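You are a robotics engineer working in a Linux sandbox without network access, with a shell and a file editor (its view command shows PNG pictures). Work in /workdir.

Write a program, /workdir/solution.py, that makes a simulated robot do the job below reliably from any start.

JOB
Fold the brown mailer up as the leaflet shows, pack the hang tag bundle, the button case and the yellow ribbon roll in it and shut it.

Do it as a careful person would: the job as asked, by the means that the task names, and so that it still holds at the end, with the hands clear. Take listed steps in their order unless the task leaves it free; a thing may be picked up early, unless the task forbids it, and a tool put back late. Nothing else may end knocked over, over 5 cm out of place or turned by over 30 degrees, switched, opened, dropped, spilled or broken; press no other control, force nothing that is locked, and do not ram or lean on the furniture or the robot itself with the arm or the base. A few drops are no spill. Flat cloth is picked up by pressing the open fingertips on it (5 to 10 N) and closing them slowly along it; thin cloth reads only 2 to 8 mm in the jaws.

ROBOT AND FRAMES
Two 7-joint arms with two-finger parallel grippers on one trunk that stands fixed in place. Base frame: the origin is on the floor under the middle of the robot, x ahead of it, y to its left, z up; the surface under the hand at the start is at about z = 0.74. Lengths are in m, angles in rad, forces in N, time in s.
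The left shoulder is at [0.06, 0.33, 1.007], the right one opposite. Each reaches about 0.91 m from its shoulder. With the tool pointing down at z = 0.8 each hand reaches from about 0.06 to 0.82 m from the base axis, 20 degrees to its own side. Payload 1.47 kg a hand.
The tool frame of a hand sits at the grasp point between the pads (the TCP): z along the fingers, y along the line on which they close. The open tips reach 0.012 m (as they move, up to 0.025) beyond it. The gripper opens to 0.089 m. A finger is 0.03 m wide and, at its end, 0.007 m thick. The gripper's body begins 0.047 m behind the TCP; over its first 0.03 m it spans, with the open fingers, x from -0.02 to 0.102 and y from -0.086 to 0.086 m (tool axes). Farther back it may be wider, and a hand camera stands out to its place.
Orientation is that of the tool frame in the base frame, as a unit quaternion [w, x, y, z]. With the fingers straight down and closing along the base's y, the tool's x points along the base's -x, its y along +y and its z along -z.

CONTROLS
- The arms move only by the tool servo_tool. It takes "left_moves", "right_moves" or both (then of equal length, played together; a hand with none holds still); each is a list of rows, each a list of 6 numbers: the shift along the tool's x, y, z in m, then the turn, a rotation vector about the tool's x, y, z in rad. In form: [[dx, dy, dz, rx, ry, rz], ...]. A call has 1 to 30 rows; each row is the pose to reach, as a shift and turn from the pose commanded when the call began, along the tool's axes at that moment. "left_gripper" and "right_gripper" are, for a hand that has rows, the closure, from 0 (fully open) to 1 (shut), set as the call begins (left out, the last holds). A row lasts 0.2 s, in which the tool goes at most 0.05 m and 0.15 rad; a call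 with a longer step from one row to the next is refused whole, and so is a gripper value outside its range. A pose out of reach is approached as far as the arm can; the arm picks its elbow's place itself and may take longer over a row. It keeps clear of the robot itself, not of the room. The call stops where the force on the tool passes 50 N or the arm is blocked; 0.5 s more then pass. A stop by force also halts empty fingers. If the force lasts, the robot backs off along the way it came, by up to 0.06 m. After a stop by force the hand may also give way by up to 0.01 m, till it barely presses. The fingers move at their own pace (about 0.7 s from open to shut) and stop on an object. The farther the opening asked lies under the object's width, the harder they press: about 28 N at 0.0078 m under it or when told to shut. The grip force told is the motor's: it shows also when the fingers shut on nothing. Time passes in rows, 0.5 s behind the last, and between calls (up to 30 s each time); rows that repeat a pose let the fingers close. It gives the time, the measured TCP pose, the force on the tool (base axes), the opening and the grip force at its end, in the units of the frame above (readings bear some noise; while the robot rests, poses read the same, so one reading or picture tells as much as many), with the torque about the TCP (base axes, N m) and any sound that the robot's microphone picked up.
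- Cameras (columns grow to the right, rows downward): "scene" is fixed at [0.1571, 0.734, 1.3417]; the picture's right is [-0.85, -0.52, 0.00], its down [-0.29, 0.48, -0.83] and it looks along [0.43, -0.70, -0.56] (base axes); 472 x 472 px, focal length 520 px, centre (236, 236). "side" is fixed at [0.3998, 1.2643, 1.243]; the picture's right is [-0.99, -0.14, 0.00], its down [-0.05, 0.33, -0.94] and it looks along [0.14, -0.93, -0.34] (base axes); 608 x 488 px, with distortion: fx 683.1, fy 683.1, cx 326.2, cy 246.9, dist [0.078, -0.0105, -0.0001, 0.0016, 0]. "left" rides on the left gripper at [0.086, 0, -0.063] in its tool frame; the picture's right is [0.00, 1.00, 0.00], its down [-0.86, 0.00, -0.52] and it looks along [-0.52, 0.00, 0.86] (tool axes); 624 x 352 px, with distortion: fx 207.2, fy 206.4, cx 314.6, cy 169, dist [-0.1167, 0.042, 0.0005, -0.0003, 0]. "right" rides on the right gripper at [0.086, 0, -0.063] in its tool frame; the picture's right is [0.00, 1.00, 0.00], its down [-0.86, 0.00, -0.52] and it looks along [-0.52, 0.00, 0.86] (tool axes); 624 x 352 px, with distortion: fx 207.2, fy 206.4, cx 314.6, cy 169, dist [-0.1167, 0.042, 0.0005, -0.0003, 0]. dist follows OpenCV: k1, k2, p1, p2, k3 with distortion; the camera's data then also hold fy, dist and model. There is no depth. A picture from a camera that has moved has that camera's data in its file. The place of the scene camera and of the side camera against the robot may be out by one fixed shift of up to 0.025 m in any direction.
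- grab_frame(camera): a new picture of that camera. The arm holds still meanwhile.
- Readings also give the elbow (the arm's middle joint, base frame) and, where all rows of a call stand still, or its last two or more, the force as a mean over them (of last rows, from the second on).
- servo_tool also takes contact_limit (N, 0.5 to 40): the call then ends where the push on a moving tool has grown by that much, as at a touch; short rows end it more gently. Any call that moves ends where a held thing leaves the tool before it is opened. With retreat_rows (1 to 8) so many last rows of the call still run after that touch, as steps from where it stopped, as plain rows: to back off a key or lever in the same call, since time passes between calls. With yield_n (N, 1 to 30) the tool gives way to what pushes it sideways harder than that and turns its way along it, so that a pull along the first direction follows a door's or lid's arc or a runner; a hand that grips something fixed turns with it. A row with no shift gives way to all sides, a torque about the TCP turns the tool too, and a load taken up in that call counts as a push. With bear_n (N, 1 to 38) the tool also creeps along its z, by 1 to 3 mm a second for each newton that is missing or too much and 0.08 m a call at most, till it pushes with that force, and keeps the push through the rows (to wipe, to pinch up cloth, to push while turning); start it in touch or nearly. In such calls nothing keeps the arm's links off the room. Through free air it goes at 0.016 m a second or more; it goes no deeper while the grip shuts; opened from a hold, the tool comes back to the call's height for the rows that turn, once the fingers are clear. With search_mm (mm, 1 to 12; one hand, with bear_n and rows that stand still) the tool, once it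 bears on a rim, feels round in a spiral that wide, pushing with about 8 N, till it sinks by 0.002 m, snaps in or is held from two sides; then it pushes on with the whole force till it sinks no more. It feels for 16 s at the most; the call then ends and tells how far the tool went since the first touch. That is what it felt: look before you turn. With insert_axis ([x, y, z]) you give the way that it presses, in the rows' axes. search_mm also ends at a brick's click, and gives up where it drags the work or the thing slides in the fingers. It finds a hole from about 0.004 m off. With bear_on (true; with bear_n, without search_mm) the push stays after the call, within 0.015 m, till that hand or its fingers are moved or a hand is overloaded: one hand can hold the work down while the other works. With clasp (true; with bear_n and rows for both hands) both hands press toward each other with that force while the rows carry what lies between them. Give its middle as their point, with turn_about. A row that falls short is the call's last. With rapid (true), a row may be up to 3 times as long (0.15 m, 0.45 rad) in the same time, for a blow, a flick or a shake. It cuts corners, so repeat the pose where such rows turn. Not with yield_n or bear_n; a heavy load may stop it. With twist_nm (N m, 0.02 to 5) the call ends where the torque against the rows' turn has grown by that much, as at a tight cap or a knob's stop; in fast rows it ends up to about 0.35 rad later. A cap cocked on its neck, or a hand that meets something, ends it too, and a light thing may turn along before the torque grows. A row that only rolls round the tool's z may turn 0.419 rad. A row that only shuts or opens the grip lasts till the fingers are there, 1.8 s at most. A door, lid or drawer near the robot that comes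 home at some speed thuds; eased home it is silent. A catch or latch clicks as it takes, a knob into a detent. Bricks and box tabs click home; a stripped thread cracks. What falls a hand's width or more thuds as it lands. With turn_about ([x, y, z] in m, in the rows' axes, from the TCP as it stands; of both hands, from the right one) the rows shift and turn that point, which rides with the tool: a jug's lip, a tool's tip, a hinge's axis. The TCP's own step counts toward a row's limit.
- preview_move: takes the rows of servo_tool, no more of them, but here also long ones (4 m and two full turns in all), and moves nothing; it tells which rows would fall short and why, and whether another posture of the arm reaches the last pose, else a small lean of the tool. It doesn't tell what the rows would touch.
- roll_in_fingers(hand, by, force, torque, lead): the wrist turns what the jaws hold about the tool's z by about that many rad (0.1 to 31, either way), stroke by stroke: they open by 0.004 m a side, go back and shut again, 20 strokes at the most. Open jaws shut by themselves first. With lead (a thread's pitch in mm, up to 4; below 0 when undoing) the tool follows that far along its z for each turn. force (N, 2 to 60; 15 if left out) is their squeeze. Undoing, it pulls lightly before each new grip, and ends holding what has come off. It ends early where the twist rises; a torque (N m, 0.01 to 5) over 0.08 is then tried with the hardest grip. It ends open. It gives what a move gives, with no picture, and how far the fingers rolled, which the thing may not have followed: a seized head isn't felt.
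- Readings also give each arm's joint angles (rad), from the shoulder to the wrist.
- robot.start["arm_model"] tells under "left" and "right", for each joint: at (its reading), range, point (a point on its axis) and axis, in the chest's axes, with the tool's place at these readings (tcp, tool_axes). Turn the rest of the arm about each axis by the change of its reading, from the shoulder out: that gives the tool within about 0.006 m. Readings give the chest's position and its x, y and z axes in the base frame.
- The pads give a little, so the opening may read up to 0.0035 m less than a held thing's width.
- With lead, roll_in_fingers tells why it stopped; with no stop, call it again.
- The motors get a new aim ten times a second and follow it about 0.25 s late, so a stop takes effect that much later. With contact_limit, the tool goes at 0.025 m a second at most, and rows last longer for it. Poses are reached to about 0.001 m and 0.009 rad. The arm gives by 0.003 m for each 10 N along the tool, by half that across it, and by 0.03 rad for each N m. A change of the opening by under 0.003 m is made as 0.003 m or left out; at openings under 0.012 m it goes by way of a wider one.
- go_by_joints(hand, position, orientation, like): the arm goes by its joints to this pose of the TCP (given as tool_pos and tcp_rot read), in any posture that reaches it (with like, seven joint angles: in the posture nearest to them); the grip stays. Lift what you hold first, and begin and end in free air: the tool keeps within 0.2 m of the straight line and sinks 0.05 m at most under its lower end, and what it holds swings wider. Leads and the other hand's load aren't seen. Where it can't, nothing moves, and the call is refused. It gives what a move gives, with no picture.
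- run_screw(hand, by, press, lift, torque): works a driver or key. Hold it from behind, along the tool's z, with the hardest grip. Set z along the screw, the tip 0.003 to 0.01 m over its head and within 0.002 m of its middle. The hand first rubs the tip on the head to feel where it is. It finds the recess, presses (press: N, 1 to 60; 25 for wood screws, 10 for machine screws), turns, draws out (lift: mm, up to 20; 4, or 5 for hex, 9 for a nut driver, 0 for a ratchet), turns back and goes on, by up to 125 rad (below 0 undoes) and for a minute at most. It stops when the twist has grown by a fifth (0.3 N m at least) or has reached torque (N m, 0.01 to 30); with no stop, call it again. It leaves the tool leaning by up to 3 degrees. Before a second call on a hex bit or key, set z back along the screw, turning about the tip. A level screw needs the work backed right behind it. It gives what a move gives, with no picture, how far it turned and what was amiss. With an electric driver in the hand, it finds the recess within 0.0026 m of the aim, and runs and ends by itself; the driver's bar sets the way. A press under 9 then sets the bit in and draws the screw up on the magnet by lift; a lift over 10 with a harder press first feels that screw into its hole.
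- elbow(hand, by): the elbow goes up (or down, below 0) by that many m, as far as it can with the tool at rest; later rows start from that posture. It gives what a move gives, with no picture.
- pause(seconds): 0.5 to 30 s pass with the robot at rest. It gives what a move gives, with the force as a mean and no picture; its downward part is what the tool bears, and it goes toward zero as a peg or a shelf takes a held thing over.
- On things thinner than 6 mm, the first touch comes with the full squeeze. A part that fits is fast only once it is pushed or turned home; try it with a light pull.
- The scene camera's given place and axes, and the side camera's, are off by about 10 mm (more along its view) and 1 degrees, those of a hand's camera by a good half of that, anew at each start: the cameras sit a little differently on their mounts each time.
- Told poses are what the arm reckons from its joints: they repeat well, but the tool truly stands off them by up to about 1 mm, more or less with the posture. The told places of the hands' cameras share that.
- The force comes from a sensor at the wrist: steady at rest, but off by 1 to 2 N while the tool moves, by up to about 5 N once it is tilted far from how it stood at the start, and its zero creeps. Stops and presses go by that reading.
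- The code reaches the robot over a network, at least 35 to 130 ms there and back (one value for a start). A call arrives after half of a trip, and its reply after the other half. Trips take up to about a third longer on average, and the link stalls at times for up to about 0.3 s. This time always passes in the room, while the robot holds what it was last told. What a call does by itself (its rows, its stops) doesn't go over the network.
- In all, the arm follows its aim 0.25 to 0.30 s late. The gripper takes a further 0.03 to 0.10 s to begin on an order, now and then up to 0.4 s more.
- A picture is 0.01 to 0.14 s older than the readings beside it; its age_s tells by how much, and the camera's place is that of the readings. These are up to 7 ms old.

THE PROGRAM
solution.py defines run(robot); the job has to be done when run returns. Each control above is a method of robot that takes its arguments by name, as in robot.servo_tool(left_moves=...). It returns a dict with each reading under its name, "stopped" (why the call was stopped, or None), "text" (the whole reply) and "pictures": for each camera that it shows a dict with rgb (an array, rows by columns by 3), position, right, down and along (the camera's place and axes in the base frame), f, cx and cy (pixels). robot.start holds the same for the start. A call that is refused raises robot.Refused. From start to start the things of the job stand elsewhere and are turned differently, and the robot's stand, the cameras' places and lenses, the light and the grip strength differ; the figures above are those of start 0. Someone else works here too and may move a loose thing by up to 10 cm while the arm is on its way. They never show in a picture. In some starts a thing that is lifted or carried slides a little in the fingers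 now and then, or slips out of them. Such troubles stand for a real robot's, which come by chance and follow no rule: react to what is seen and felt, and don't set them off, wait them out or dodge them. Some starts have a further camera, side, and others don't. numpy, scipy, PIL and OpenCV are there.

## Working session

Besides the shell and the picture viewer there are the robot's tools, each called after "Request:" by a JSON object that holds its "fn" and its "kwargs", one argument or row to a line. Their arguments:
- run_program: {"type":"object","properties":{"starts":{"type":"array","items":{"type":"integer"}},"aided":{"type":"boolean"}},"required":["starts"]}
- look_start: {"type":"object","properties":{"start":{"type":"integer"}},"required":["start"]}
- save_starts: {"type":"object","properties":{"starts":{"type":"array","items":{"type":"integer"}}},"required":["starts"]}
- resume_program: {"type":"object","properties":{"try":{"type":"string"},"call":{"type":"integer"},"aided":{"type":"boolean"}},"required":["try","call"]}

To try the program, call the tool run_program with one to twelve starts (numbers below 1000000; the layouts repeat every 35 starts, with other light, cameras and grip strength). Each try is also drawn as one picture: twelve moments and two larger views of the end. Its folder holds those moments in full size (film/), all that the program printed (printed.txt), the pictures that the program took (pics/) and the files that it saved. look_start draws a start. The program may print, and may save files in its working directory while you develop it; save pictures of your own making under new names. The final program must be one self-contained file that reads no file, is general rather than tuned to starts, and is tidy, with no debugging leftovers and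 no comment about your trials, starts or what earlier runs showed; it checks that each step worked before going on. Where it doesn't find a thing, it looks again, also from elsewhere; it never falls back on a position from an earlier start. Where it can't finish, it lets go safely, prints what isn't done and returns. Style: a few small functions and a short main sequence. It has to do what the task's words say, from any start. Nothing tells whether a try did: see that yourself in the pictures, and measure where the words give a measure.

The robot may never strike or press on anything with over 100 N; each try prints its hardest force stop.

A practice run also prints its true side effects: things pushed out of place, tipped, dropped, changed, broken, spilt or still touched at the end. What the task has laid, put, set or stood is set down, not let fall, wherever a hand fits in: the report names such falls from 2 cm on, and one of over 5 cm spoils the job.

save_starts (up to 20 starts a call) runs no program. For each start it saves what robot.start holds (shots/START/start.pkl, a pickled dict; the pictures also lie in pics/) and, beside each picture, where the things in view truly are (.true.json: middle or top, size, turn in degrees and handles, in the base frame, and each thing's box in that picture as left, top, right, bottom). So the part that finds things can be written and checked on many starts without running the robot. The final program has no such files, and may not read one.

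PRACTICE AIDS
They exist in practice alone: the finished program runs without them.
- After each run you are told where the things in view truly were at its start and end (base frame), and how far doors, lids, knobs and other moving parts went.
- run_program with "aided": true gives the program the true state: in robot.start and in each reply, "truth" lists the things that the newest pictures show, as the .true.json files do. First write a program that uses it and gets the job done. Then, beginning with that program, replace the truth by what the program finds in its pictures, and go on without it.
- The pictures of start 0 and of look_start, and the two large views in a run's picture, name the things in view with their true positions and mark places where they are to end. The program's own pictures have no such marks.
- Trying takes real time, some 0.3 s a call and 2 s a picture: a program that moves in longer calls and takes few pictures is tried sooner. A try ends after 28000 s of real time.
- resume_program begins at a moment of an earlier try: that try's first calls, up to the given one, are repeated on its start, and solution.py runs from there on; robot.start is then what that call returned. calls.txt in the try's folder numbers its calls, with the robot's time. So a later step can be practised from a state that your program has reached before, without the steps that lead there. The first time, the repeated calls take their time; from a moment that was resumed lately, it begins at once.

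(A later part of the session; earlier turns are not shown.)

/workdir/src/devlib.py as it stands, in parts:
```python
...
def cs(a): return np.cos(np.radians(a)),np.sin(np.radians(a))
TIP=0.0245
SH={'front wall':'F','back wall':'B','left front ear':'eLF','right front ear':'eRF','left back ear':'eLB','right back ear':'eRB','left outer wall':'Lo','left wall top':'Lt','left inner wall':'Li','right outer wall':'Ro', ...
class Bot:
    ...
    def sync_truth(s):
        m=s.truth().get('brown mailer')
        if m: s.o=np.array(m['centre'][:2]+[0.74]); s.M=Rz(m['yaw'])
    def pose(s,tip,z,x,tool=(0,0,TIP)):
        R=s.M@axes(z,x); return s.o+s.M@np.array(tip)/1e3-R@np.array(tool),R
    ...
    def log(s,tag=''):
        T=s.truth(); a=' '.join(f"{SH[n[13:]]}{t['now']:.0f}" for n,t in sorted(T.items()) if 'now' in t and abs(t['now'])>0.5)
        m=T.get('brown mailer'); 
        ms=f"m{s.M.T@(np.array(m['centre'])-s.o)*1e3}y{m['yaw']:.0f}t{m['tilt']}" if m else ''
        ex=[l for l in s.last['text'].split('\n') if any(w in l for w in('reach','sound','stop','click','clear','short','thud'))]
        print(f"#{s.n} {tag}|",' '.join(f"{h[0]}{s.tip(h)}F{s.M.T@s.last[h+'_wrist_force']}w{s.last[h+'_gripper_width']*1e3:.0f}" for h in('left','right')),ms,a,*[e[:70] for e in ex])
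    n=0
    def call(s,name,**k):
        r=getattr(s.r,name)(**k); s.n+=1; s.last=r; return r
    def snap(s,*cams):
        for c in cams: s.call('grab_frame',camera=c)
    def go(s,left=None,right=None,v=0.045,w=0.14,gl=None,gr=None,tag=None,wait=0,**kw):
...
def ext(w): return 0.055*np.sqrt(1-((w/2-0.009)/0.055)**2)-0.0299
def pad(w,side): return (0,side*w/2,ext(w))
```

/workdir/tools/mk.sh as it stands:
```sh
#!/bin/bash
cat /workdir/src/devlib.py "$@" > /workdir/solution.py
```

View /workdir/view/a.png

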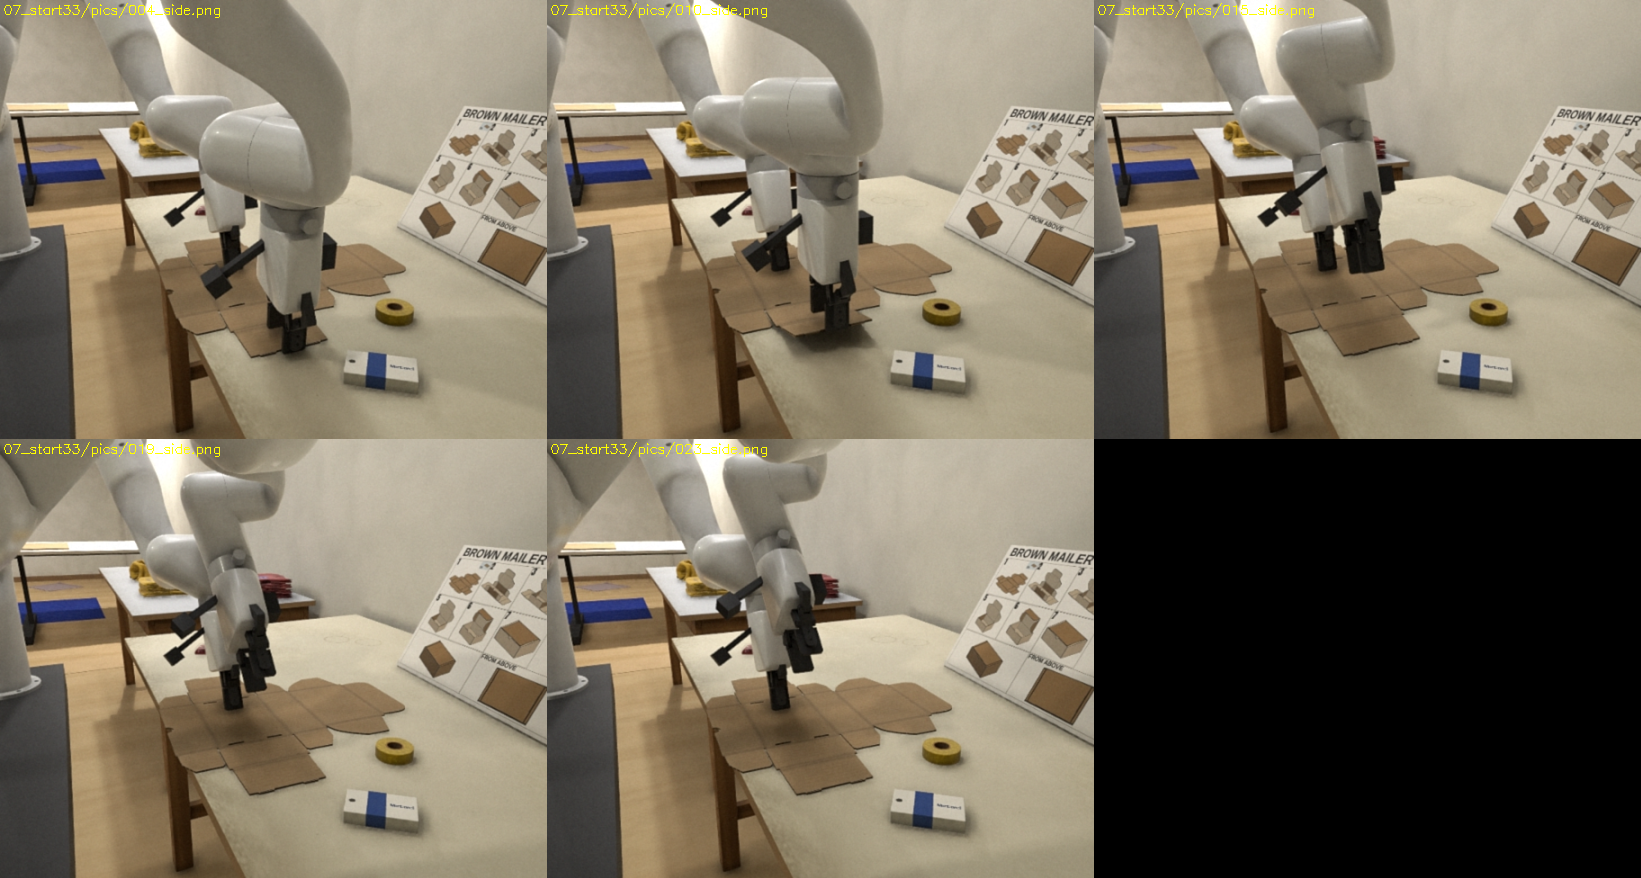

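```bash
cd /workdir; sed -i 's/s.n+=1; s.last=r; return r/s.n+=1; s.last={**s.last,**r}; return r/; s/\*\[e\[:70\] for e in ex\]/*[e[:40] if e.startswith("stopped") else e for e in ex]/' src/devlib.py
cat > exp/e4.py <<'E'
def run(robot):
    b=Bot(robot); D=(0,0,-1); C=(0,-1,0)
    H=(0.35,-0.3,-1); X=45
    T=(-0.015,0,TIP)
    b.go(b.pose((-55,35,60),H,C),b.pose((X,-130,60),D,C,T),gl=1,gr=1)
    b.go(b.pose((-55,35,14),H,C),b.pose((X,-128,6),D,C,T))
    b.go(b.pose((-55,35,3.5),H,C),b.pose((X,-128,0.5),D,C,T),v=0.003,tag='hold',wait=1)
    b.go(right=b.pose((X,-120,0.5),D,C,T),v=0.002,tag='edge',wait=1)
    def P(a,L): c,s=cs(a); return b.pose((X,-59-L*c,1+L*s),D,C,T)
    a0=0
    for a in (10,20,40,60,80):
        b.go(right=[P(k,61) for k in range(a0+5,a+1,5)],v=0.006,tag=f'a{a}'); a0=a
    b.go(right=P(80,90),tag='away')
    b.call('pause',seconds=2); b.log('pause')
    b.snap('side')
    for a in (70,90,110,130,150):
        b.go(right=[b.pose((X,-135,90),D,C,T),b.pose((X,-135,25),D,C,T)])
        c,s=cs(a); L=50 if a<120 else 55
        b.go(right=[P(k,L) for k in range(30,a+1,10)],v=0.02,wait=2,tag=f'push{a}')
        b.go(right=[P(k,L) for k in range(a-10,39,-10)],v=0.02,wait=2,tag=f'back')
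    b.call('pause',seconds=10); b.log('pause')
    b.snap('side')
E
tools/mk.sh exp/e4.py
```

```text
(no output)
```

Request:
{"fn": "run_program", "kwargs": {
  "starts": [33],
  "aided": true
}}

```text
start 33: the program ran to its end; ended at 61 s after 29 calls; force stops 0; side effects: trims box is still touched; picture: runs/008_start33/film.png
truly, at the start (base frame, m): brown mailer middle [0.428, -0.004, 0.741], turned -92.0 degrees; hang tag bundle middle [0.49, -0.325, 0.748], turned -37.0 degrees; brown mailer inside top [0.432, -0.005, 0.743], turned -92.0 degrees; button case middle [0.498, 0.416, 0.748], turned 152.0 degrees; yellow ribbon roll middle [0.59, -0.217, 0.748], turned -40.0 degrees; brown mailer left wall top middle [0.434, 0.155, 0.741], turned to 0.0 degrees (shut 90.0, open 0.0); brown mailer left outer wall middle [0.433, 0.12, 0.741], turned to -0.0 degrees (shut 90.0, open 0.0); brown mailer left inner wall middle [0.435, 0.19, 0.741], turned to 0.0 degrees (shut 90.0, open 0.0); brown mailer left back ear middle [0.521, 0.108, 0.741], turned to 0.0 degrees (shut 90.0, open 0.0); brown mailer left front ear middle [0.343, 0.115, 0.741], turned to -0.0 degrees (shut 90.0, open 0.0); brown mailer right inner wall middle [0.42, -0.198, 0.741], turned to 0.0 degrees (shut 90.0, open 0.0); brown mailer right wall top middle [0.421, -0.164, 0.741], turned to 0.0 degrees (shut 90.0, open 0.0); brown mailer back wall middle [0.518, -0.008, 0.741], turned to -0.0 degrees (shut 90.0, open 0.0); brown mailer right outer wall middle [0.423, -0.129, 0.741], turned to -0.0 degrees (shut 90.0, open 0.0); brown mailer front wall middle [0.337, -0.001, 0.741], turned to 0.0 degrees (shut 90.0, open 0.0); brown mailer left lid wing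 middle [0.612, 0.094, 0.741], turned to 0.0 degrees (shut 90.0, open 0.0)
truly, at the end (base frame, m): brown mailer middle [0.429, -0.005, 0.741], turned -92.0 degrees; hang tag bundle middle [0.49, -0.325, 0.748], turned -37.0 degrees; brown mailer inside top [0.433, -0.005, 0.743], turned -92.0 degrees; button case middle [0.498, 0.416, 0.748], turned 152.0 degrees; yellow ribbon roll middle [0.59, -0.217, 0.748], turned -40.0 degrees; brown mailer left back ear middle [0.522, 0.108, 0.741], turned to 0.0 degrees (shut 90.0, open 0.0); brown mailer front wall middle [0.339, -0.002, 0.742], turned to 0.5 degrees (shut 90.0, open 0.0); brown mailer left outer wall middle [0.433, 0.12, 0.741], turned to 0.0 degrees (shut 90.0, open 0.0); brown mailer back wall middle [0.52, -0.008, 0.741], turned to 0.0 degrees (shut 90.0, open 0.0); brown mailer right front ear middle [0.336, -0.118, 0.742], turned to -0.0 degrees (shut 90.0, open 0.0); brown mailer left wall top middle [0.434, 0.155, 0.742], turned to -0.0 degrees (shut 90.0, open 0.0); brown mailer left inner wall middle [0.435, 0.189, 0.742], turned to -0.0 degrees (shut 90.0, open 0.0); brown mailer left front ear middle [0.344, 0.114, 0.742], turned to -0.0 degrees (shut 90.0, open 0.0); brown mailer left lid wing middle [0.613, 0.094, 0.742], turned to 0.0 degrees (shut 90.0, open 0.0); brown mailer lid middle [0.609, -0.011, 0.742], turned to -0.0 degrees (shut 90.0, open 0.0); brown mailer right outer wall middle [0.425, -0.13, 0.742], turned to -0.0 degrees (shut 90.0, open 0.0)
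truly, parts that move: brown mailer left wall top turns from 90 (shut) to 0 (open) degrees: 0 at the start, 0 to 0 on the way, -0 at the end; brown mailer left outer wall turns from 90 (shut) to 0 (open) degrees: -0 at the start, -0 to -0 on the way, 0 at the end; brown mailer left inner wall turns from 90 (shut) to 0 (open) degrees: 0 at the start, 0 to 0 on the way, -0 at the end; brown mailer left back ear turns from 90 (shut) to 0 (open) degrees: 0 at the start, 0 to 0 on the way, 0 at the end; brown mailer left front ear turns from 90 (shut) to 0 (open) degrees: -0 at the start, -0 to -0 on the way, -0 at the end; brown mailer right inner wall turns from 90 (shut) to 0 (open) degrees: 0 at the start, 0 to 0 on the way, 0 at the end; brown mailer right wall top turns from 90 (shut) to 0 (open) degrees: 0 at the start, 0 to 0 on the way, -0 at the end; brown mailer back wall turns from 90 (shut) to 0 (open) degrees: -0 at the start, -0 to -0 on the way, 0 at the end
#3 hold| l[-55.1  35.4   6.7]F[-1.2 -2.8  7.9]w0 r[  45.  -143.5    0.2]F[-0.   0.1  0. ]w0 m[1. 0. 1.]y-92t0 
#4 edge| l[-55.1  35.9   6.8]F[-0.6 -1.8  7.3]w0 r[  44.9 -135.9    0.6]F[ 0.3 -1.   0.2]w0 m[1. 1. 1.]y-92t0 
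#5 a10| l[-55.   36.    6.9]F[-0.1 -1.4  6.8]w0 r[  45.4 -134.2   12. ]F[ 0.1  0.1 -0.1]w0 m[1. 1. 1.]y-92t0 F1
#6 a20| l[-55.   36.2   6.9]F[-0.6 -1.5  7. ]w0 r[  44.9 -131.7   21.9]F[-0.1 -0.1  0. ]w0 m[1. 1. 1.]y-92t0 F1
#7 a40| l[-55.   36.2   6.9]F[-0.8 -1.7  7.2]w0 r[  44.7 -120.9   40.4]F[-0.1 -0.1 -0.1]w0 m[1. 1. 1.]y-92t0 F1
#8 a60| l[-55.   36.2   6.9]F[-0.5 -1.5  7. ]w0 r[  45.  -105.1   53.9]F[ 0.1  0.1 -0.2]w0 m[1. 1. 1.]y-92t0 F1
#9 a80| l[-55.   36.2   6.9]F[-0.5 -1.5  7. ]w0 r[ 44.9 -84.7  61.1]F[ 0.2 -0.3 -0.1]w0 m[1. 1. 1.]y-92t0 F1
#10 away| l[-55.   36.2   6.9]F[-0.7 -1.6  7.3]w0 r[ 45.  -90.5  89.2]F[ 0.2 -0.1  0.2]w0 m[1. 1. 1.]y-92t0 F1
#11 pause| l[-55.   36.2   6.9]F[-0.4 -1.5  6.9]w0 r[ 44.8 -90.2  89.3]F[ 0.1 -0.1  0.1]w0 m[1. 1. 1.]y-92t0 F1
#14 push70| l[-54.9  36.3   6.9]F[-0.6 -1.3  6.9]w0 r[ 45.  -91.7  48.4]F[ 0.2 -0.3  0. ]w0 m[1. 1. 1.]y-92t0 F1
#15 back| l[-54.9  36.3   6.9]F[-0.6 -1.3  6.9]w0 r[  44.7 -113.2   33.6]F[ 0.2 -0.1 -0.1]w0 m[1. 1. 1.]y-92t0 F1
#17 push90| l[-54.9  36.3   6.9]F[-0.5 -1.4  6.9]w0 r[ 44.5 -74.1  51.7]F[ 0.2 -0.2 -0.1]w0 m[1. 1. 1.]y-92t0 
#18 back| l[-54.9  36.3   6.9]F[-0.5 -1.3  6.9]w0 r[  45.2 -112.7   33.3]F[ 0.1 -0.1  0. ]w0 m[1. 1. 1.]y-92t0 
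#20 push110| l[-54.8  36.4   6.9]F[-0.4 -1.2  6.8]w0 r[ 44.9 -57.2  47.6]F[ 0.  -0.4  0. ]w0 m[1. 1. 1.]y-92t0 
#21 back| l[-54.8  36.4   6.9]F[-0.4 -1.1  6.7]w0 r[  44.8 -112.9   33.7]F[ 0.1 -0.1 -0.1]w0 m[1. 1. 1.]y-92t0 
#23 push130| l[-54.8  36.4   6.9]F[-0.2 -1.1  6.7]w0 r[ 44.5 -39.1  43.4]F[ 0.2 -0.3  0.2]w0 m[1. 1. 1.]y-92t0 
#24 back| l[-54.8  36.4   6.9]F[-0.4 -1.   6.7]w0 r[  44.7 -116.4   36.7]F[ 0.  -0.1  0. ]w0 m[1. 1. 1.]y-92t0 
#26 push150| l[-54.8  36.5   6.9]F[-0.2 -1.   6.7]w0 r[ 44.6 -26.8  29.1]F[ 0.  -0.1  0. ]w0 m[1. 1. 1.]y-92t0 
#27 back| l[-54.8  36.5   6.9]F[-0.2 -1.1  6.7]w0 r[  44.9 -116.4   36.7]F[ 0.  -0.2  0. ]w0 m[1. 1. 1.]y-92t0 
#28 pause| l[-54.8  36.5   6.9]F[-0.2 -0.9  6.6]w0 r[  44.9 -116.3   36.8]F[-0.1 -0.1  0.1]w0 m[1. 1. 1.]y-92t0
```

```bash
cd /workdir; cat > exp/e4.py <<'E'
def run(robot):
    b=Bot(robot); D=(0,0,-1); C=(0,-1,0); A=(0,1,0)
    H=(0.3,-0.2,-1); X=30
    T=(-0.015,0,TIP)
    b.go(b.pose((-100,40,160),D,(1,0,0)),b.pose((200,-130,160),D,C,T),gl=1,gr=1)
    b.go(b.pose((X,45,60),H,A),b.pose((X,-130,60),D,C,T))
    b.go(b.pose((X,45,14),H,A),b.pose((X,-128,6),D,C,T))
    b.go(b.pose((X,45,1.5),H,A),b.pose((X,-128,0.7),D,C,T),v=0.003,tag='hold',wait=1)
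    b.go(right=b.pose((X,-118,0.7),D,C,T),v=0.002,tag='edge',wait=1)
    def P(a,L): c,s=cs(a); return b.pose((X,-59-L*c,1+L*s),D,C,T)
    a0=0
    for a in (10,20,40,60,80):
        b.go(right=[P(k,58.5) for k in range(a0+5,a+1,5)],v=0.006,tag=f'a{a}'); a0=a
    b.go(right=P(80,90),tag='away')
    b.call('pause',seconds=2); b.log('pause')
    b.snap('side')
E
tools/mk.sh exp/e4.py
```

```text
(no output)
```

Request:
{"fn": "run_program", "kwargs": {
  "starts": [33],
  "aided": true
}}

```text
start 33: the program ran to its end; ended at 21 s after 13 calls; force stops 0; side effects: trims box is still touched; picture: runs/009_start33/film.png
truly, at the start (base frame, m): brown mailer middle [0.428, -0.004, 0.741], turned -92.0 degrees; hang tag bundle middle [0.49, -0.325, 0.748], turned -37.0 degrees; brown mailer inside top [0.432, -0.005, 0.743], turned -92.0 degrees; button case middle [0.498, 0.416, 0.748], turned 152.0 degrees; yellow ribbon roll middle [0.59, -0.217, 0.748], turned -40.0 degrees; brown mailer left wall top middle [0.434, 0.155, 0.741], turned to 0.0 degrees (shut 90.0, open 0.0); brown mailer left outer wall middle [0.433, 0.12, 0.741], turned to -0.0 degrees (shut 90.0, open 0.0); brown mailer left inner wall middle [0.435, 0.19, 0.741], turned to 0.0 degrees (shut 90.0, open 0.0); brown mailer left back ear middle [0.521, 0.108, 0.741], turned to 0.0 degrees (shut 90.0, open 0.0); brown mailer left front ear middle [0.343, 0.115, 0.741], turned to -0.0 degrees (shut 90.0, open 0.0); brown mailer right inner wall middle [0.42, -0.198, 0.741], turned to 0.0 degrees (shut 90.0, open 0.0); brown mailer right wall top middle [0.421, -0.164, 0.741], turned to 0.0 degrees (shut 90.0, open 0.0); brown mailer back wall middle [0.518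, -0.008, 0.741], turned to -0.0 degrees (shut 90.0, open 0.0); brown mailer right outer wall middle [0.423, -0.129, 0.741], turned to -0.0 degrees (shut 90.0, open 0.0); brown mailer front wall middle [0.337, -0.001, 0.741], turned to 0.0 degrees (shut 90.0, open 0.0); brown mailer left lid wing middle [0.612, 0.094, 0.741], turned to 0.0 degrees (shut 90.0, open 0.0)
truly, at the end (base frame, m): brown mailer middle [0.434, -0.005, 0.741], turned -92.0 degrees; hang tag bundle middle [0.49, -0.325, 0.748], turned -37.0 degrees; brown mailer inside top [0.438, -0.005, 0.743], turned -92.0 degrees; button case middle [0.498, 0.416, 0.748], turned 152.0 degrees; yellow ribbon roll middle [0.59, -0.217, 0.748], turned -40.0 degrees; brown mailer back wall middle [0.525, -0.009, 0.741], turned to 0.0 degrees (shut 90.0, open 0.0); brown mailer right back ear middle [0.518, -0.125, 0.742], turned to 0.1 degrees (shut 90.0, open 0.0); brown mailer right outer wall middle [0.429, -0.13, 0.742], turned to 0.2 degrees (shut 90.0, open 0.0); brown mailer front wall middle [0.344, -0.001, 0.742], turned to 0.4 degrees (shut 90.0, open 0.0); brown mailer lid middle [0.613, -0.012, 0.742], turned to 0.2 degrees (shut 90.0, open 0.0); brown mailer right front ear middle [0.34, -0.117, 0.742], turned to 0.1 degrees (shut 90.0, open 0.0); brown mailer left back ear middle [0.528, 0.107, 0.742], turned to 0.1 degrees (shut 90.0, open 0.0); brown mailer right wall top middle [0.427, -0.165, 0.742], turned to -0.0 degrees (shut 90.0, open 0.0); brown mailer left outer wall middle [0.439, 0.12, 0.742], turned to 0.1 degrees (shut 90.0, open 0.0); brown mailer right lid wing middle [0.61, -0.118, 0.742], turned to 0.0 degrees (shut 90.0, open 0.0); brown mailer right inner wall middle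 [0.426, -0.199, 0.742], turned to -0.0 degrees (shut 90.0, open 0.0)
truly, parts that move: brown mailer left wall top turns from 90 (shut) to 0 (open) degrees: 0 at the start, 0 to 0 on the way, 0 at the end; brown mailer left outer wall turns from 90 (shut) to 0 (open) degrees: -0 at the start, -0 to 0.2 on the way, 0.1 at the end; brown mailer left inner wall turns from 90 (shut) to 0 (open) degrees: 0 at the start, 0 to 0 on the way, 0 at the end; brown mailer left back ear turns from 90 (shut) to 0 (open) degrees: 0 at the start, 0 to 0.1 on the way, 0.1 at the end; brown mailer left front ear turns from 90 (shut) to 0 (open) degrees: -0 at the start, -0 to -0 on the way, -0 at the end; brown mailer right inner wall turns from 90 (shut) to 0 (open) degrees: 0 at the start, 0 to 0 on the way, -0 at the end; brown mailer right wall top turns from 90 (shut) to 0 (open) degrees: 0 at the start, 0 to 0 on the way, -0 at the end; brown mailer back wall turns from 90 (shut) to 0 (open) degrees: -0 at the start, -0 to 5.5 on the way, 0 at the end
#4 hold| l[30.5 46.1  5.8]F[-2.  -3.4  9.1]w0 r[  29.6 -143.4    0.8]F[ 0.1  0.  -0.2]w0 m[1. 0. 2.]y-92t0 
#5 edge| l[30.8 47.3  5.6]F[-0.8 -0.7  7.6]w0 r[  30.  -134.6    0.8]F[ 0.6 -2.6 -0.1]w0 m[0.9 2.  2. ]y-92t0 
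#6 a10| l[30.7 48.5  5.4]F[0.2 0.9 6.8]w0 r[  29.9 -133.3   11.1]F[ 0.2 -3.2 -0.3]w0 m[0.9 3.  5. ]y-92t3 B3 F1
#7 a20| l[30.7 49.   5.7]F[0.1 1.8 6.8]w0 r[  30.  -131.7   20.4]F[-0.3 -5.2 -0.2]w0 m[0.9 4.  7. ]y-92t6 B6 F2
#8 a40| l[30.4 49.2  5.4]F[0.1 2.3 5.7]w0 r[  29.6 -119.1   38.3]F[ 0.  -0.4 -0.3]w0 m[0.8 6.  2. ]y-92t0 
#9 a60| l[30.4 49.2  5.4]F[-0.1  2.   6. ]w0 r[  29.6 -103.9   51.9]F[ 0.  -0.2 -0.1]w0 m[0.8 6.  2. ]y-92t0 
#10 a80| l[30.4 49.2  5.4]F[-0.2  2.   6. ]w0 r[ 29.8 -84.5  58.5]F[ 0.  -0.2  0.1]w0 m[0.8 6.  1. ]y-92t0 
#11 away| l[30.4 49.1  5.4]F[-0.2  1.9  6.2]w0 r[ 30.3 -90.5  89.7]F[ 0.1 -0.3 -0.1]w0 m[0.8 6.  1. ]y-92t0 
#12 pause| l[30.4 49.1  5.4]F[-0.2  1.9  6. ]w0 r[ 29.5 -89.8  89.9]F[ 0.1 -0.1 -0.2]w0 m[0.8 6.  1. ]y-92t0
```

```bash
cd /workdir; cat > exp/e4.py <<'E'
def run(robot):
    b=Bot(robot); D=(0,0,-1); C=(0,-1,0); A=(0,1,0)
    H=(0.0,-0.45,-1); X=30
    T=(-0.015,0,TIP); TH=(0.015,0,TIP); Z=(0,0.1,-1)
    b.go(b.pose((-100,40,160),D,(1,0,0)),b.pose((200,-130,160),D,C,T),gl=1,gr=1)
    b.go(b.pose((X,0,60),H,A,TH),b.pose((X,-130,60),D,C,T))
    b.go(b.pose((X,0,10),H,A,TH),b.pose((X,-128,6),D,C,T))
    b.go(b.pose((X,-2,-2),H,A,TH),b.pose((X,-128,0.7),D,C,T),v=0.003,tag='hold',wait=1)
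    b.go(right=b.pose((X,-117,0.7),D,C,T),v=0.002,tag='edge',wait=1)
    def P(a,L): c,s=cs(a); return b.pose((X,-59-L*c,1+L*s),D,C,T)
    a0=0
    for a in (10,20,30,40,60,80):
        b.go(right=[P(k,58) for k in range(a0+5,a+1,5)],v=0.006,tag=f'a{a}'); a0=a
    b.go(right=P(80,90),tag='away')
    b.call('pause',seconds=2); b.log('pause')
    b.snap('side')
E
tools/mk.sh exp/e4.py
```

```text
(no output)
```

Request:
{"fn": "run_program", "kwargs": {
  "starts": [33],
  "aided": true
}}

```text
start 33: the program ran to its end; ended at 21 s after 14 calls; force stops 0; side effects: trims box is still touched; picture: runs/010_start33/film.png
truly, at the start (base frame, m): brown mailer middle [0.428, -0.004, 0.741], turned -92.0 degrees; hang tag bundle middle [0.49, -0.325, 0.748], turned -37.0 degrees; brown mailer inside top [0.432, -0.005, 0.743], turned -92.0 degrees; button case middle [0.498, 0.416, 0.748], turned 152.0 degrees; yellow ribbon roll middle [0.59, -0.217, 0.748], turned -40.0 degrees; brown mailer left wall top middle [0.434, 0.155, 0.741], turned to 0.0 degrees (shut 90.0, open 0.0); brown mailer left outer wall middle [0.433, 0.12, 0.741], turned to -0.0 degrees (shut 90.0, open 0.0); brown mailer left inner wall middle [0.435, 0.19, 0.741], turned to 0.0 degrees (shut 90.0, open 0.0); brown mailer left back ear middle [0.521, 0.108, 0.741], turned to 0.0 degrees (shut 90.0, open 0.0); brown mailer left front ear middle [0.343, 0.115, 0.741], turned to -0.0 degrees (shut 90.0, open 0.0); brown mailer right inner wall middle [0.42, -0.198, 0.741], turned to 0.0 degrees (shut 90.0, open 0.0); brown mailer right wall top middle [0.421, -0.164, 0.741], turned to 0.0 degrees (shut 90.0, open 0.0); brown mailer back wall middle [0.518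, -0.008, 0.741], turned to -0.0 degrees (shut 90.0, open 0.0); brown mailer right outer wall middle [0.423, -0.129, 0.741], turned to -0.0 degrees (shut 90.0, open 0.0); brown mailer front wall middle [0.337, -0.001, 0.741], turned to 0.0 degrees (shut 90.0, open 0.0); brown mailer left lid wing middle [0.612, 0.094, 0.741], turned to 0.0 degrees (shut 90.0, open 0.0)
truly, at the end (base frame, m): brown mailer middle [0.43, -0.005, 0.741], turned -92.0 degrees; hang tag bundle middle [0.49, -0.325, 0.748], turned -37.0 degrees; brown mailer inside top [0.434, -0.005, 0.743], turned -92.0 degrees; button case middle [0.498, 0.416, 0.748], turned 152.0 degrees; yellow ribbon roll middle [0.59, -0.217, 0.748], turned -40.0 degrees; brown mailer front wall middle [0.34, -0.002, 0.742], turned to 0.6 degrees (shut 90.0, open 0.0); brown mailer right outer wall middle [0.425, -0.13, 0.741], turned to 0.0 degrees (shut 90.0, open 0.0); brown mailer back wall middle [0.521, -0.009, 0.741], turned to 0.0 degrees (shut 90.0, open 0.0); brown mailer right front ear middle [0.337, -0.118, 0.742], turned to 0.0 degrees (shut 90.0, open 0.0); brown mailer right back ear middle [0.515, -0.125, 0.742], turned to 0.0 degrees (shut 90.0, open 0.0); brown mailer right wall top middle [0.424, -0.165, 0.742], turned to -0.0 degrees (shut 90.0, open 0.0); brown mailer left outer wall middle [0.435, 0.12, 0.742], turned to 0.0 degrees (shut 90.0, open 0.0); brown mailer right inner wall middle [0.423, -0.199, 0.742], turned to -0.0 degrees (shut 90.0, open 0.0); brown mailer left front ear middle [0.345, 0.114, 0.742], turned to 0.0 degrees (shut 90.0, open 0.0); brown mailer left back ear middle [0.524, 0.108, 0.742], turned to 0.0 degrees (shut 90.0, open 0.0); brown mailer lid middle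 [0.609, -0.012, 0.742], turned to -0.0 degrees (shut 90.0, open 0.0)
truly, parts that move: brown mailer left wall top turns from 90 (shut) to 0 (open) degrees: 0 at the start, 0 to 0 on the way, 0 at the end; brown mailer left outer wall turns from 90 (shut) to 0 (open) degrees: -0 at the start, -0 to -0 on the way, 0 at the end; brown mailer left inner wall turns from 90 (shut) to 0 (open) degrees: 0 at the start, 0 to 0 on the way, 0 at the end; brown mailer left back ear turns from 90 (shut) to 0 (open) degrees: 0 at the start, 0 to 0 on the way, 0 at the end; brown mailer left front ear turns from 90 (shut) to 0 (open) degrees: -0 at the start, -0 to -0 on the way, 0 at the end; brown mailer right inner wall turns from 90 (shut) to 0 (open) degrees: 0 at the start, 0 to 0 on the way, -0 at the end; brown mailer right wall top turns from 90 (shut) to 0 (open) degrees: 0 at the start, 0 to 0 on the way, -0 at the end; brown mailer back wall turns from 90 (shut) to 0 (open) degrees: -0 at the start, -0 to -0 on the way, 0 at the end
#4 hold| l[ 30.5 -14.6   8.6]F[-2.  -1.5 10. ]w0 r[  29.7 -143.5    0.9]F[-0.1 -0.   0.1]w0 m[0. 0. 1.]y-92t0 
#5 edge| l[ 31.3 -13.2   8.4]F[-0.1  1.3  8.5]w0 r[  30.3 -135.1    0.4]F[-0.1 -5.5  1.1]w0 m[0.9 2.  1. ]y-92t0 
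#6 a10| l[ 31.3 -12.8   8.4]F[-0.3  1.5  8.6]w0 r[  29.4 -131.3   11.7]F[ 0.1 -0.1 -0.2]w0 m[0.9 2.  1. ]y-92t0 F1
#7 a20| l[ 31.3 -12.8   8.4]F[0.2 1.6 8.3]w0 r[  29.6 -129.3   20.7]F[ 0.  -0.3  0. ]w0 m[0.9 2.  1. ]y-92t0 F1
#8 a30| l[ 31.3 -12.8   8.4]F[-0.2  1.5  8.5]w0 r[  29.7 -124.7   30.6]F[ 0.2 -0.2 -0.1]w0 m[0.9 2.  1. ]y-92t0 F1
#9 a40| l[ 31.3 -12.8   8.4]F[-0.1  1.4  8.6]w0 r[  30.1 -119.    38.2]F[-0.1 -0.1 -0.2]w0 m[0.9 2.  1. ]y-92t0 F1
#10 a60| l[ 31.3 -12.8   8.4]F[-0.1  1.5  8.4]w0 r[  30.  -103.6   51.5]F[ 0.2 -0.1 -0.2]w0 m[0.9 2.  1. ]y-92t0 F1
#11 a80| l[ 31.3 -12.9   8.4]F[-0.   1.4  8.4]w0 r[ 29.7 -85.   58.6]F[ 0.1 -0.1  0. ]w0 m[0.9 2.  1. ]y-92t0 F1
#12 away| l[ 31.3 -12.9   8.4]F[-0.1  1.5  8.5]w0 r[ 29.5 -90.4  90. ]F[ 0.2 -0.2 -0.2]w0 m[0.9 2.  1. ]y-92t0 F1
#13 pause| l[ 31.3 -12.9   8.4]F[0.  1.5 8.3]w0 r[ 29.8 -90.4  89.6]F[ 0.1  0.1 -0.2]w0 m[0.9 2.  1. ]y-92t0 F1
```

```bash
cd /workdir; python3 - <<'E'
s=open('src/devlib.py').read()
s=s.replace("""{SH[n[13:]]}{t['now']:.0f}""","""{SH[n[13:]]}{t['now']:.1f}""")
open('src/devlib.py','w').write(s)
E
cat > exp/e5.py <<'E'
def run(robot):
    b=Bot(robot); D=(0,0,-1); C=(-1,0,0); A=(0,1,0)
    H=(0.0,-0.45,-1); X=35
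    T=pad(0.045,1); TH=(0.015,0,TIP); Z=(0,0.1,-1)
    b.go(b.pose((-100,40,160),D,(1,0,0)),b.pose((200,-130,160),D,C,T),gl=1,gr=0.5)
    print(b.M.T@b.cmd['right'][1][:,1])
    if (b.M.T@b.cmd['right'][1][:,1])[1]>0: T=pad(0.045,-1)
    b.go(b.pose((X,10,60),H,A,TH),b.pose((X,-130,60),Z,C,T))
    b.go(b.pose((X,10,10),H,A,TH),b.pose((X,-128,6),Z,C,T))
    b.go(b.pose((X,8,-3),H,A,TH),b.pose((X,-128,1.0),Z,C,T),v=0.003,tag='hold',wait=1)
    b.go(right=b.pose((X,-117,1.0),Z,C,T),v=0.002,tag='edge',wait=1)
    def P(a,L): c,s=cs(a); return b.pose((X,-59-L*c,1+L*s),Z,C,T)
    for a in (2,4,6,9,12,16,20,25,30,40):
        b.go(right=P(a,57.5),v=0.006,tag=f'a{a}',wait=2)
    b.go(right=P(40,90),tag='away')
    b.call('pause',seconds=1); b.log('pause')
    b.go(b.pose((X,8,20),H,A,TH))
E
tools/mk.sh exp/e5.py
```

```text
(no output)
```

Request:
{"fn": "run_program", "kwargs": {
  "starts": [33],
  "aided": true
}}

```text
start 33: the program ran to its end; ended at 27 s after 18 calls; force stops 0; side effects: none; picture: runs/011_start33/film.png
truly, at the start (base frame, m): brown mailer middle [0.428, -0.004, 0.741], turned -92.0 degrees; hang tag bundle middle [0.49, -0.325, 0.748], turned -37.0 degrees; brown mailer inside top [0.432, -0.005, 0.743], turned -92.0 degrees; button case middle [0.498, 0.416, 0.748], turned 152.0 degrees; yellow ribbon roll middle [0.59, -0.217, 0.748], turned -40.0 degrees; brown mailer left wall top middle [0.434, 0.155, 0.741], turned to 0.0 degrees (shut 90.0, open 0.0); brown mailer left outer wall middle [0.433, 0.12, 0.741], turned to -0.0 degrees (shut 90.0, open 0.0); brown mailer left inner wall middle [0.435, 0.19, 0.741], turned to 0.0 degrees (shut 90.0, open 0.0); brown mailer left back ear middle [0.521, 0.108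, 0.741], turned to 0.0 degrees (shut 90.0, open 0.0); brown mailer left front ear middle [0.343, 0.115, 0.741], turned to -0.0 degrees (shut 90.0, open 0.0); brown mailer right inner wall middle [0.42, -0.198, 0.741], turned to 0.0 degrees (shut 90.0, open 0.0); brown mailer right wall top middle [0.421, -0.164, 0.741], turned to 0.0 degrees (shut 90.0, open 0.0); brown mailer back wall middle [0.518, -0.008, 0.741], turned to -0.0 degrees (shut 90.0, open 0.0); brown mailer right outer wall middle [0.423, -0.129, 0.741], turned to -0.0 degrees (shut 90.0, open 0.0); brown mailer front wall middle [0.337, -0.001, 0.741], turned to 0.0 degrees (shut 90.0, open 0.0); brown mailer left lid wing middle [0.612, 0.094, 0.741], turned to 0.0 degrees (shut 90.0, open 0.0)
truly, at the end (base frame, m): brown mailer middle [0.428, -0.005, 0.741], turned -92.0 degrees; hang tag bundle middle [0.49, -0.325, 0.748], turned -37.0 degrees; brown mailer inside top [0.432, -0.005, 0.743], turned -92.0 degrees; button case middle [0.498, 0.416, 0.748], turned 152.0 degrees; yellow ribbon roll middle [0.59, -0.217, 0.748], turned -40.0 degrees; brown mailer front wall middle [0.338, -0.001, 0.742], turned to 0.0 degrees (shut 90.0, open 0.0); brown mailer right outer wall middle [0.423, -0.13, 0.742], turned to 0.0 degrees (shut 90.0, open 0.0); brown mailer back wall middle [0.519, -0.009, 0.742], turned to 0.0 degrees (shut 90.0, open 0.0); brown mailer right front ear middle [0.334, -0.118, 0.742], turned to 0.0 degrees (shut 90.0, open 0.0); brown mailer right back ear middle [0.513, -0.125, 0.742], turned to 0.0 degrees (shut 90.0, open 0.0); brown mailer right wall top middle [0.422, -0.165, 0.742], turned to -0.0 degrees (shut 90.0, open 0.0); brown mailer left outer wall middle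 [0.433, 0.12, 0.742], turned to 0.0 degrees (shut 90.0, open 0.0); brown mailer right inner wall middle [0.421, -0.199, 0.742], turned to -0.0 degrees (shut 90.0, open 0.0); brown mailer left front ear middle [0.344, 0.115, 0.742], turned to 0.0 degrees (shut 90.0, open 0.0); brown mailer left back ear middle [0.522, 0.108, 0.742], turned to 0.0 degrees (shut 90.0, open 0.0); brown mailer lid middle [0.607, -0.012, 0.742], turned to -0.0 degrees (shut 90.0, open 0.0)
truly, parts that move: brown mailer left wall top turns from 90 (shut) to 0 (open) degrees: 0 at the start, 0 to 0 on the way, 0 at the end; brown mailer left outer wall turns from 90 (shut) to 0 (open) degrees: -0 at the start, -0 to -0 on the way, 0 at the end; brown mailer left inner wall turns from 90 (shut) to 0 (open) degrees: 0 at the start, 0 to 0 on the way, 0 at the end; brown mailer left back ear turns from 90 (shut) to 0 (open) degrees: 0 at the start, 0 to 0 on the way, 0 at the end; brown mailer left front ear turns from 90 (shut) to 0 (open) degrees: -0 at the start, -0 to -0 on the way, 0 at the end; brown mailer right inner wall turns from 90 (shut) to 0 (open) degrees: 0 at the start, 0 to 0 on the way, -0 at the end; brown mailer right wall top turns from 90 (shut) to 0 (open) degrees: 0 at the start, 0 to 0 on the way, -0 at the end; brown mailer back wall turns from 90 (shut) to 0 (open) degrees: -0 at the start, -0 to -0 on the way, 0 at the end
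[-0.  1.  0.]
#4 hold| l[35.5 -4.3  8.6]F[-2.2 -1.7  9.8]w0 r[  34.7 -106.2    2.4]F[ 0.4 -0.3 -0.1]w44 m[1. 0. 1.]y-92t0 
#5 edge| l[35.6 -4.2  8.6]F[-1.8 -1.5  9.6]w0 r[ 34.3 -96.2   3.8]F[ 1.2 -2.8  4. ]w45 m[1. 0. 1.]y-92t0 
#6 a2| l[35.6 -4.2  8.6]F[-1.9 -1.5  9.8]w0 r[ 34.8 -94.8   4.4]F[ 0.3 -0.3  1. ]w45 m[1. 0. 1.]y-92t0 
#7 a4| l[35.6 -4.2  8.6]F[-1.8 -1.5  9.7]w0 r[ 34.7 -94.9   5.8]F[ 0.4 -0.2 -0.2]w44 m[1. 0. 1.]y-92t0 
#8 a6| l[35.6 -4.2  8.6]F[-1.8 -1.6  9.7]w0 r[ 34.3 -94.2   8. ]F[ 0.4 -0.4 -0.3]w44 m[1. 0. 1.]y-92t0 
#9 a9| l[35.6 -4.2  8.6]F[-1.8 -1.5  9.8]w0 r[ 35.1 -93.8  10.9]F[ 0.4 -0.3 -0.4]w44 m[1. 0. 1.]y-92t0 
#10 a12| l[35.6 -4.2  8.6]F[-1.9 -1.5  9.7]w0 r[ 35.  -93.7  14. ]F[ 0.3 -0.1 -0.2]w44 m[1. 0. 1.]y-92t0 
#11 a16| l[35.6 -4.2  8.6]F[-1.8 -1.6  9.6]w0 r[ 35.  -92.5  18.2]F[ 0.5 -0.3 -0.3]w44 m[1. 0. 1.]y-92t0 
#12 a20| l[35.7 -4.2  8.6]F[-1.8 -1.5  9.7]w0 r[ 35.3 -91.3  22. ]F[ 0.4 -0.3 -0.2]w44 m[1. 0. 1.]y-92t0 
#13 a25| l[35.7 -4.2  8.6]F[-1.8 -1.6  9.6]w0 r[ 34.8 -89.2  26.5]F[ 0.1 -0.3 -0.4]w44 m[1. 0. 1.]y-92t0 
#14 a30| l[35.7 -4.2  8.6]F[-1.9 -1.5  9.7]w0 r[ 34.3 -87.2  30.9]F[ 0.3 -0.2 -0.3]w44 m[1. 0. 1.]y-92t0 
#15 a40| l[35.7 -4.2  8.6]F[-1.8 -1.5  9.6]w0 r[ 34.9 -81.   39.2]F[ 0.5 -0.3 -0.2]w44 m[1. 0. 1.]y-92t0 
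#16 away| l[35.7 -4.1  8.6]F[-2.  -1.3  9.4]w0 r[  35.  -106.2   59.9]F[ 0.3 -0.2 -0.2]w44 m[1. 0. 1.]y-92t0 
#17 pause| l[35.7 -4.1  8.6]F[-1.8 -1.4  9.6]w0 r[  34.8 -106.    60. ]F[ 0.1 -0.3 -0.3]w44 m[1. 0. 1.]y-92t0
```

```bash
cd /workdir; cat > exp/e6.py <<'E'
def run(robot):
    b=Bot(robot); D=(0,0,-1); C=(0,-1,0); A=(0,1,0)
    O=(0,0,ext(0.089))
    b.go(b.pose((-100,40,160),D,(1,0,0)),b.pose((200,-130,160),D,C),gl=0,gr=1)
    b.go(b.pose((-20,20,60),D,A,O))
    b.go(b.pose((-20,20,8),D,A,O))
    b.go(b.pose((-20,20,-1),D,A,O),v=0.003,tag='press',wait=1)
    b.go(b.pose((-20,-35,-1),D,A,O),v=0.015,tag='drag',wait=1)
    b.go(b.pose((-20,-35,20),D,A,O),tag='up')
    b.sync_truth()
    H=(0.0,-0.45,-1); TH=(0.015,0,ext(0.089))
    b.go(b.pose((-30,25,10),H,A,TH))
    b.go(b.pose((-30,25,-2),H,A,TH),v=0.004,tag='hold')
    X=45; Z=(0,0.8,-1); C=(-1,0,0); T=(0,0.005,TIP)
    b.go(right=b.pose((X,-150,60),Z,C,T))
    b.go(right=b.pose((X,-135,-8),Z,C,T))
    b.go(right=b.pose((X,-114,-10),Z,C,T),v=0.01,tag='under')
    b.snap('side')
    def P(a,L=54): c,s=cs(a); return b.pose((X,-59-L*c-1.5*s,1.5+L*s-1.5*c),Z,C,T)
    b.go(right=P(-3),tag='0',wait=2)
    for a in (5,10,15,20,30,45,60):
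        b.go(right=P(a),v=0.01,tag=f'a{a}',wait=2)
        if a in(20,45,60): b.go(right=[P(k) for k in range(a-10,-6,-10)],v=0.01,tag='rel',wait=2)
    b.snap('side')
E
tools/mk.sh exp/e6.py
```

```text
(no output)
```

Request:
{"fn": "run_program", "kwargs": {
  "starts": [33],
  "aided": true
}}

```text
start 33: the program ran to its end; ended at 37 s after 24 calls; force stops 0; side effects: trims box is still touched; trims box front is still touched; picture: runs/012_start33/film.png
truly, at the start (base frame, m): brown mailer middle [0.428, -0.004, 0.741], turned -92.0 degrees; hang tag bundle middle [0.49, -0.325, 0.748], turned -37.0 degrees; brown mailer inside top [0.432, -0.005, 0.743], turned -92.0 degrees; button case middle [0.498, 0.416, 0.748], turned 152.0 degrees; yellow ribbon roll middle [0.59, -0.217, 0.748], turned -40.0 degrees; brown mailer left wall top middle [0.434, 0.155, 0.741], turned to 0.0 degrees (shut 90.0, open 0.0); brown mailer left outer wall middle [0.433, 0.12, 0.741], turned to -0.0 degrees (shut 90.0, open 0.0); brown mailer left inner wall middle [0.435, 0.19, 0.741], turned to 0.0 degrees (shut 90.0, open 0.0); brown mailer left back ear middle [0.521, 0.108, 0.741], turned to 0.0 degrees (shut 90.0, open 0.0); brown mailer left front ear middle [0.343, 0.115, 0.741], turned to -0.0 degrees (shut 90.0, open 0.0); brown mailer right inner wall middle [0.42, -0.198, 0.741], turned to 0.0 degrees (shut 90.0, open 0.0); brown mailer right wall top middle [0.421, -0.164, 0.741], turned to 0.0 degrees (shut 90.0, open 0.0); brown mailer back wall middle [0.518, -0.008, 0.741], turned to -0.0 degrees (shut 90.0, open 0.0); brown mailer right outer wall middle [0.423, -0.129, 0.741], turned to -0.0 degrees (shut 90.0,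 open 0.0); brown mailer front wall middle [0.337, -0.001, 0.741], turned to 0.0 degrees (shut 90.0, open 0.0); brown mailer left lid wing middle [0.612, 0.094, 0.741], turned to 0.0 degrees (shut 90.0, open 0.0)
truly, at the end (base frame, m): brown mailer middle [0.402, -0.006, 0.742], turned -89.0 degrees; hang tag bundle middle [0.49, -0.325, 0.748], turned -37.0 degrees; brown mailer inside top [0.406, -0.006, 0.744], turned -89.0 degrees; button case middle [0.498, 0.416, 0.748], turned 152.0 degrees; yellow ribbon roll middle [0.59, -0.217, 0.748], turned -40.0 degrees; brown mailer front wall middle [0.312, -0.006, 0.741], turned to -3.5 degrees (shut 90.0, open 0.0); brown mailer back wall middle [0.493, -0.005, 0.742], turned to 0.7 degrees (shut 90.0, open 0.0); brown mailer right front ear middle [0.314, -0.123, 0.742], turned to 0.3 degrees (shut 90.0, open 0.0); brown mailer left outer wall middle [0.401, 0.119, 0.742], turned to 0.1 degrees (shut 90.0, open 0.0); brown mailer left back ear middle [0.49, 0.111, 0.742], turned to 0.2 degrees (shut 90.0, open 0.0); brown mailer left wall top middle [0.401, 0.154, 0.742], turned to -0.0 degrees (shut 90.0, open 0.0); brown mailer left front ear middle [0.312, 0.11, 0.741], turned to 0.1 degrees (shut 90.0, open 0.0); brown mailer right outer wall middle [0.403, -0.131, 0.742], turned to 0.0 degrees (shut 90.0, open 0.0); brown mailer right back ear middle [0.492, -0.121, 0.742], turned to 0.2 degrees (shut 90.0, open 0.0); brown mailer left inner wall middle [0.401, 0.189, 0.742], turned to -0.0 degrees (shut 90.0, open 0.0); brown mailer lid middle [0.582, -0.004, 0.742], turned to -0.0 degrees (shut 90.0, open 0.0)
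truly, parts that move: brown mailer left wall top turns from 90 (shut) to 0 (open) degrees: 0 at the start, 0 to 0 on the way, -0 at the end; brown mailer left outer wall turns from 90 (shut) to 0 (open) degrees: -0 at the start, -0 to 0.1 on the way, 0.1 at the end; brown mailer left inner wall turns from 90 (shut) to 0 (open) degrees: 0 at the start, 0 to 0 on the way, -0 at the end; brown mailer left back ear turns from 90 (shut) to 0 (open) degrees: 0 at the start, 0 to 0.2 on the way, 0.2 at the end; brown mailer left front ear turns from 90 (shut) to 0 (open) degrees: -0 at the start, -0 to 0.1 on the way, 0.1 at the end; brown mailer right inner wall turns from 90 (shut) to 0 (open) degrees: 0 at the start, 0 to 0 on the way, 0 at the end; brown mailer right wall top turns from 90 (shut) to 0 (open) degrees: 0 at the start, 0 to 0 on the way, 0 at the end; brown mailer back wall turns from 90 (shut) to 0 (open) degrees: -0 at the start, -0 to 1.8 on the way, 0.7 at the end
#4 press| l[-19.4  20.6  -9.4]F[-1.9 -2.8  8. ]w89 r[ 199.9 -130.6  160.2]F[-0.1 -0.3  0. ]w0 m[1. 0. 1.]y-92t0 
#5 drag| l[-19.  -32.6  -9.5]F[-0.2  2.1  6.9]w89 r[ 199.9 -130.5  160.2]F[ 0.1 -0.2  0. ]w0 m[  3.1 -31.9   1. ]y-91t0 
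#6 up| l[-20.8 -35.3   7.3]F[0.1 0.1 0.1]w89 r[ 200.  -130.4  160.2]F[-0.1 -0.3  0. ]w0 m[  2.1 -31.9   2. ]y-91t0 
#8 hold| l[-29.4   6.5  -2.7]F[-2.8 -4.2 12. ]w89 r[ 196.  -102.2  160.3]F[ 0.1 -0.2  0. ]w0 m[1. 0. 1.]y-91t0 
#11 under| l[-29.1   9.4  -2.7]F[-0.3  1.3  7.7]w89 r[  45.7 -121.6  -13.3]F[ 3.4 -6.4  0.7]w0 m[-0.1  5.   2. ]y-90t0 
#13 0| l[-29.3   9.8  -2.7]F[-0.6  1.8  7.8]w89 r[  45.7 -119.5   -7.6]F[ 3.4 -5.3 -1.9]w0 m[-0.1  6.   1. ]y-90t0 F4.1
#14 a5| l[-29.2   9.9  -2.7]F[-0.4  2.   7.6]w89 r[  45.1 -118.     1.2]F[ 1.2 -3.2 -1.8]w0 m[-0.1  6.   1. ]y-90t0 F3.6
#15 a10| l[-29.2   9.9  -2.7]F[-0.4  1.9  7.7]w89 r[  44.5 -116.9    6. ]F[ 1.7 -1.1 -0.9]w0 m[0.9 6.  1. ]y-90t0 F0.6
#16 a15| l[-29.2   9.9  -2.7]F[-0.4  1.8  7.7]w89 r[  45.1 -115.6   10.5]F[ 1.6 -1.  -0.9]w0 m[0.9 6.  1. ]y-90t0 F0.6
#17 a20| l[-29.2   9.8  -2.7]F[-0.5  1.8  7.8]w89 r[  45.1 -114.6   15.3]F[ 1.6 -1.2 -0.8]w0 m[0.9 6.  1. ]y-90t0 F0.6
#18 rel| l[-29.1   9.8  -2.4]F[-0.4  1.5  8.7]w89 r[  43.9 -116.4   -1.5]F[ 3.  -0.7  4.6]w0 m[0.9 6.  2. ]y-90t1 B0.7 F-3.4
#19 a30| l[-29.2   9.7  -2.7]F[-0.6  1.8  7.9]w89 r[  44.  -110.6   24.1]F[ 1.7 -1.2 -0.9]w0 m[0.9 6.  1. ]y-90t0 
#20 a45| l[-29.2   9.7  -2.7]F[-0.4  1.6  7.9]w89 r[  44.4 -102.5   36. ]F[ 1.5 -1.3 -0.8]w0 m[0.9 6.  1. ]y-90t0 
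#21 rel| l[-29.    9.2  -1.4]F[-0.9  0.2 10.4]w89 r[  44.  -116.3   -4.9]F[ 3.3 -0.8  7.7]w0 m[0.9 6.  3. ]y-90t2 B1.8 F-9.7
#22 a60| l[-29.5   9.4  -2.8]F[-0.6  1.6  8.1]w89 r[ 44.8 -91.9  44.4]F[ 1.5 -1.  -0.9]w0 m[0.9 6.  1. ]y-89t0 
#23 rel| l[-29.4   9.3  -2.5]F[-0.8  1.3  8.8]w89 r[  44.4 -116.6   -1.4]F[ 3.7 -1.5  4.3]w0 m[0.9 6.  2. ]y-89t1 B0.7 F-3.5
```

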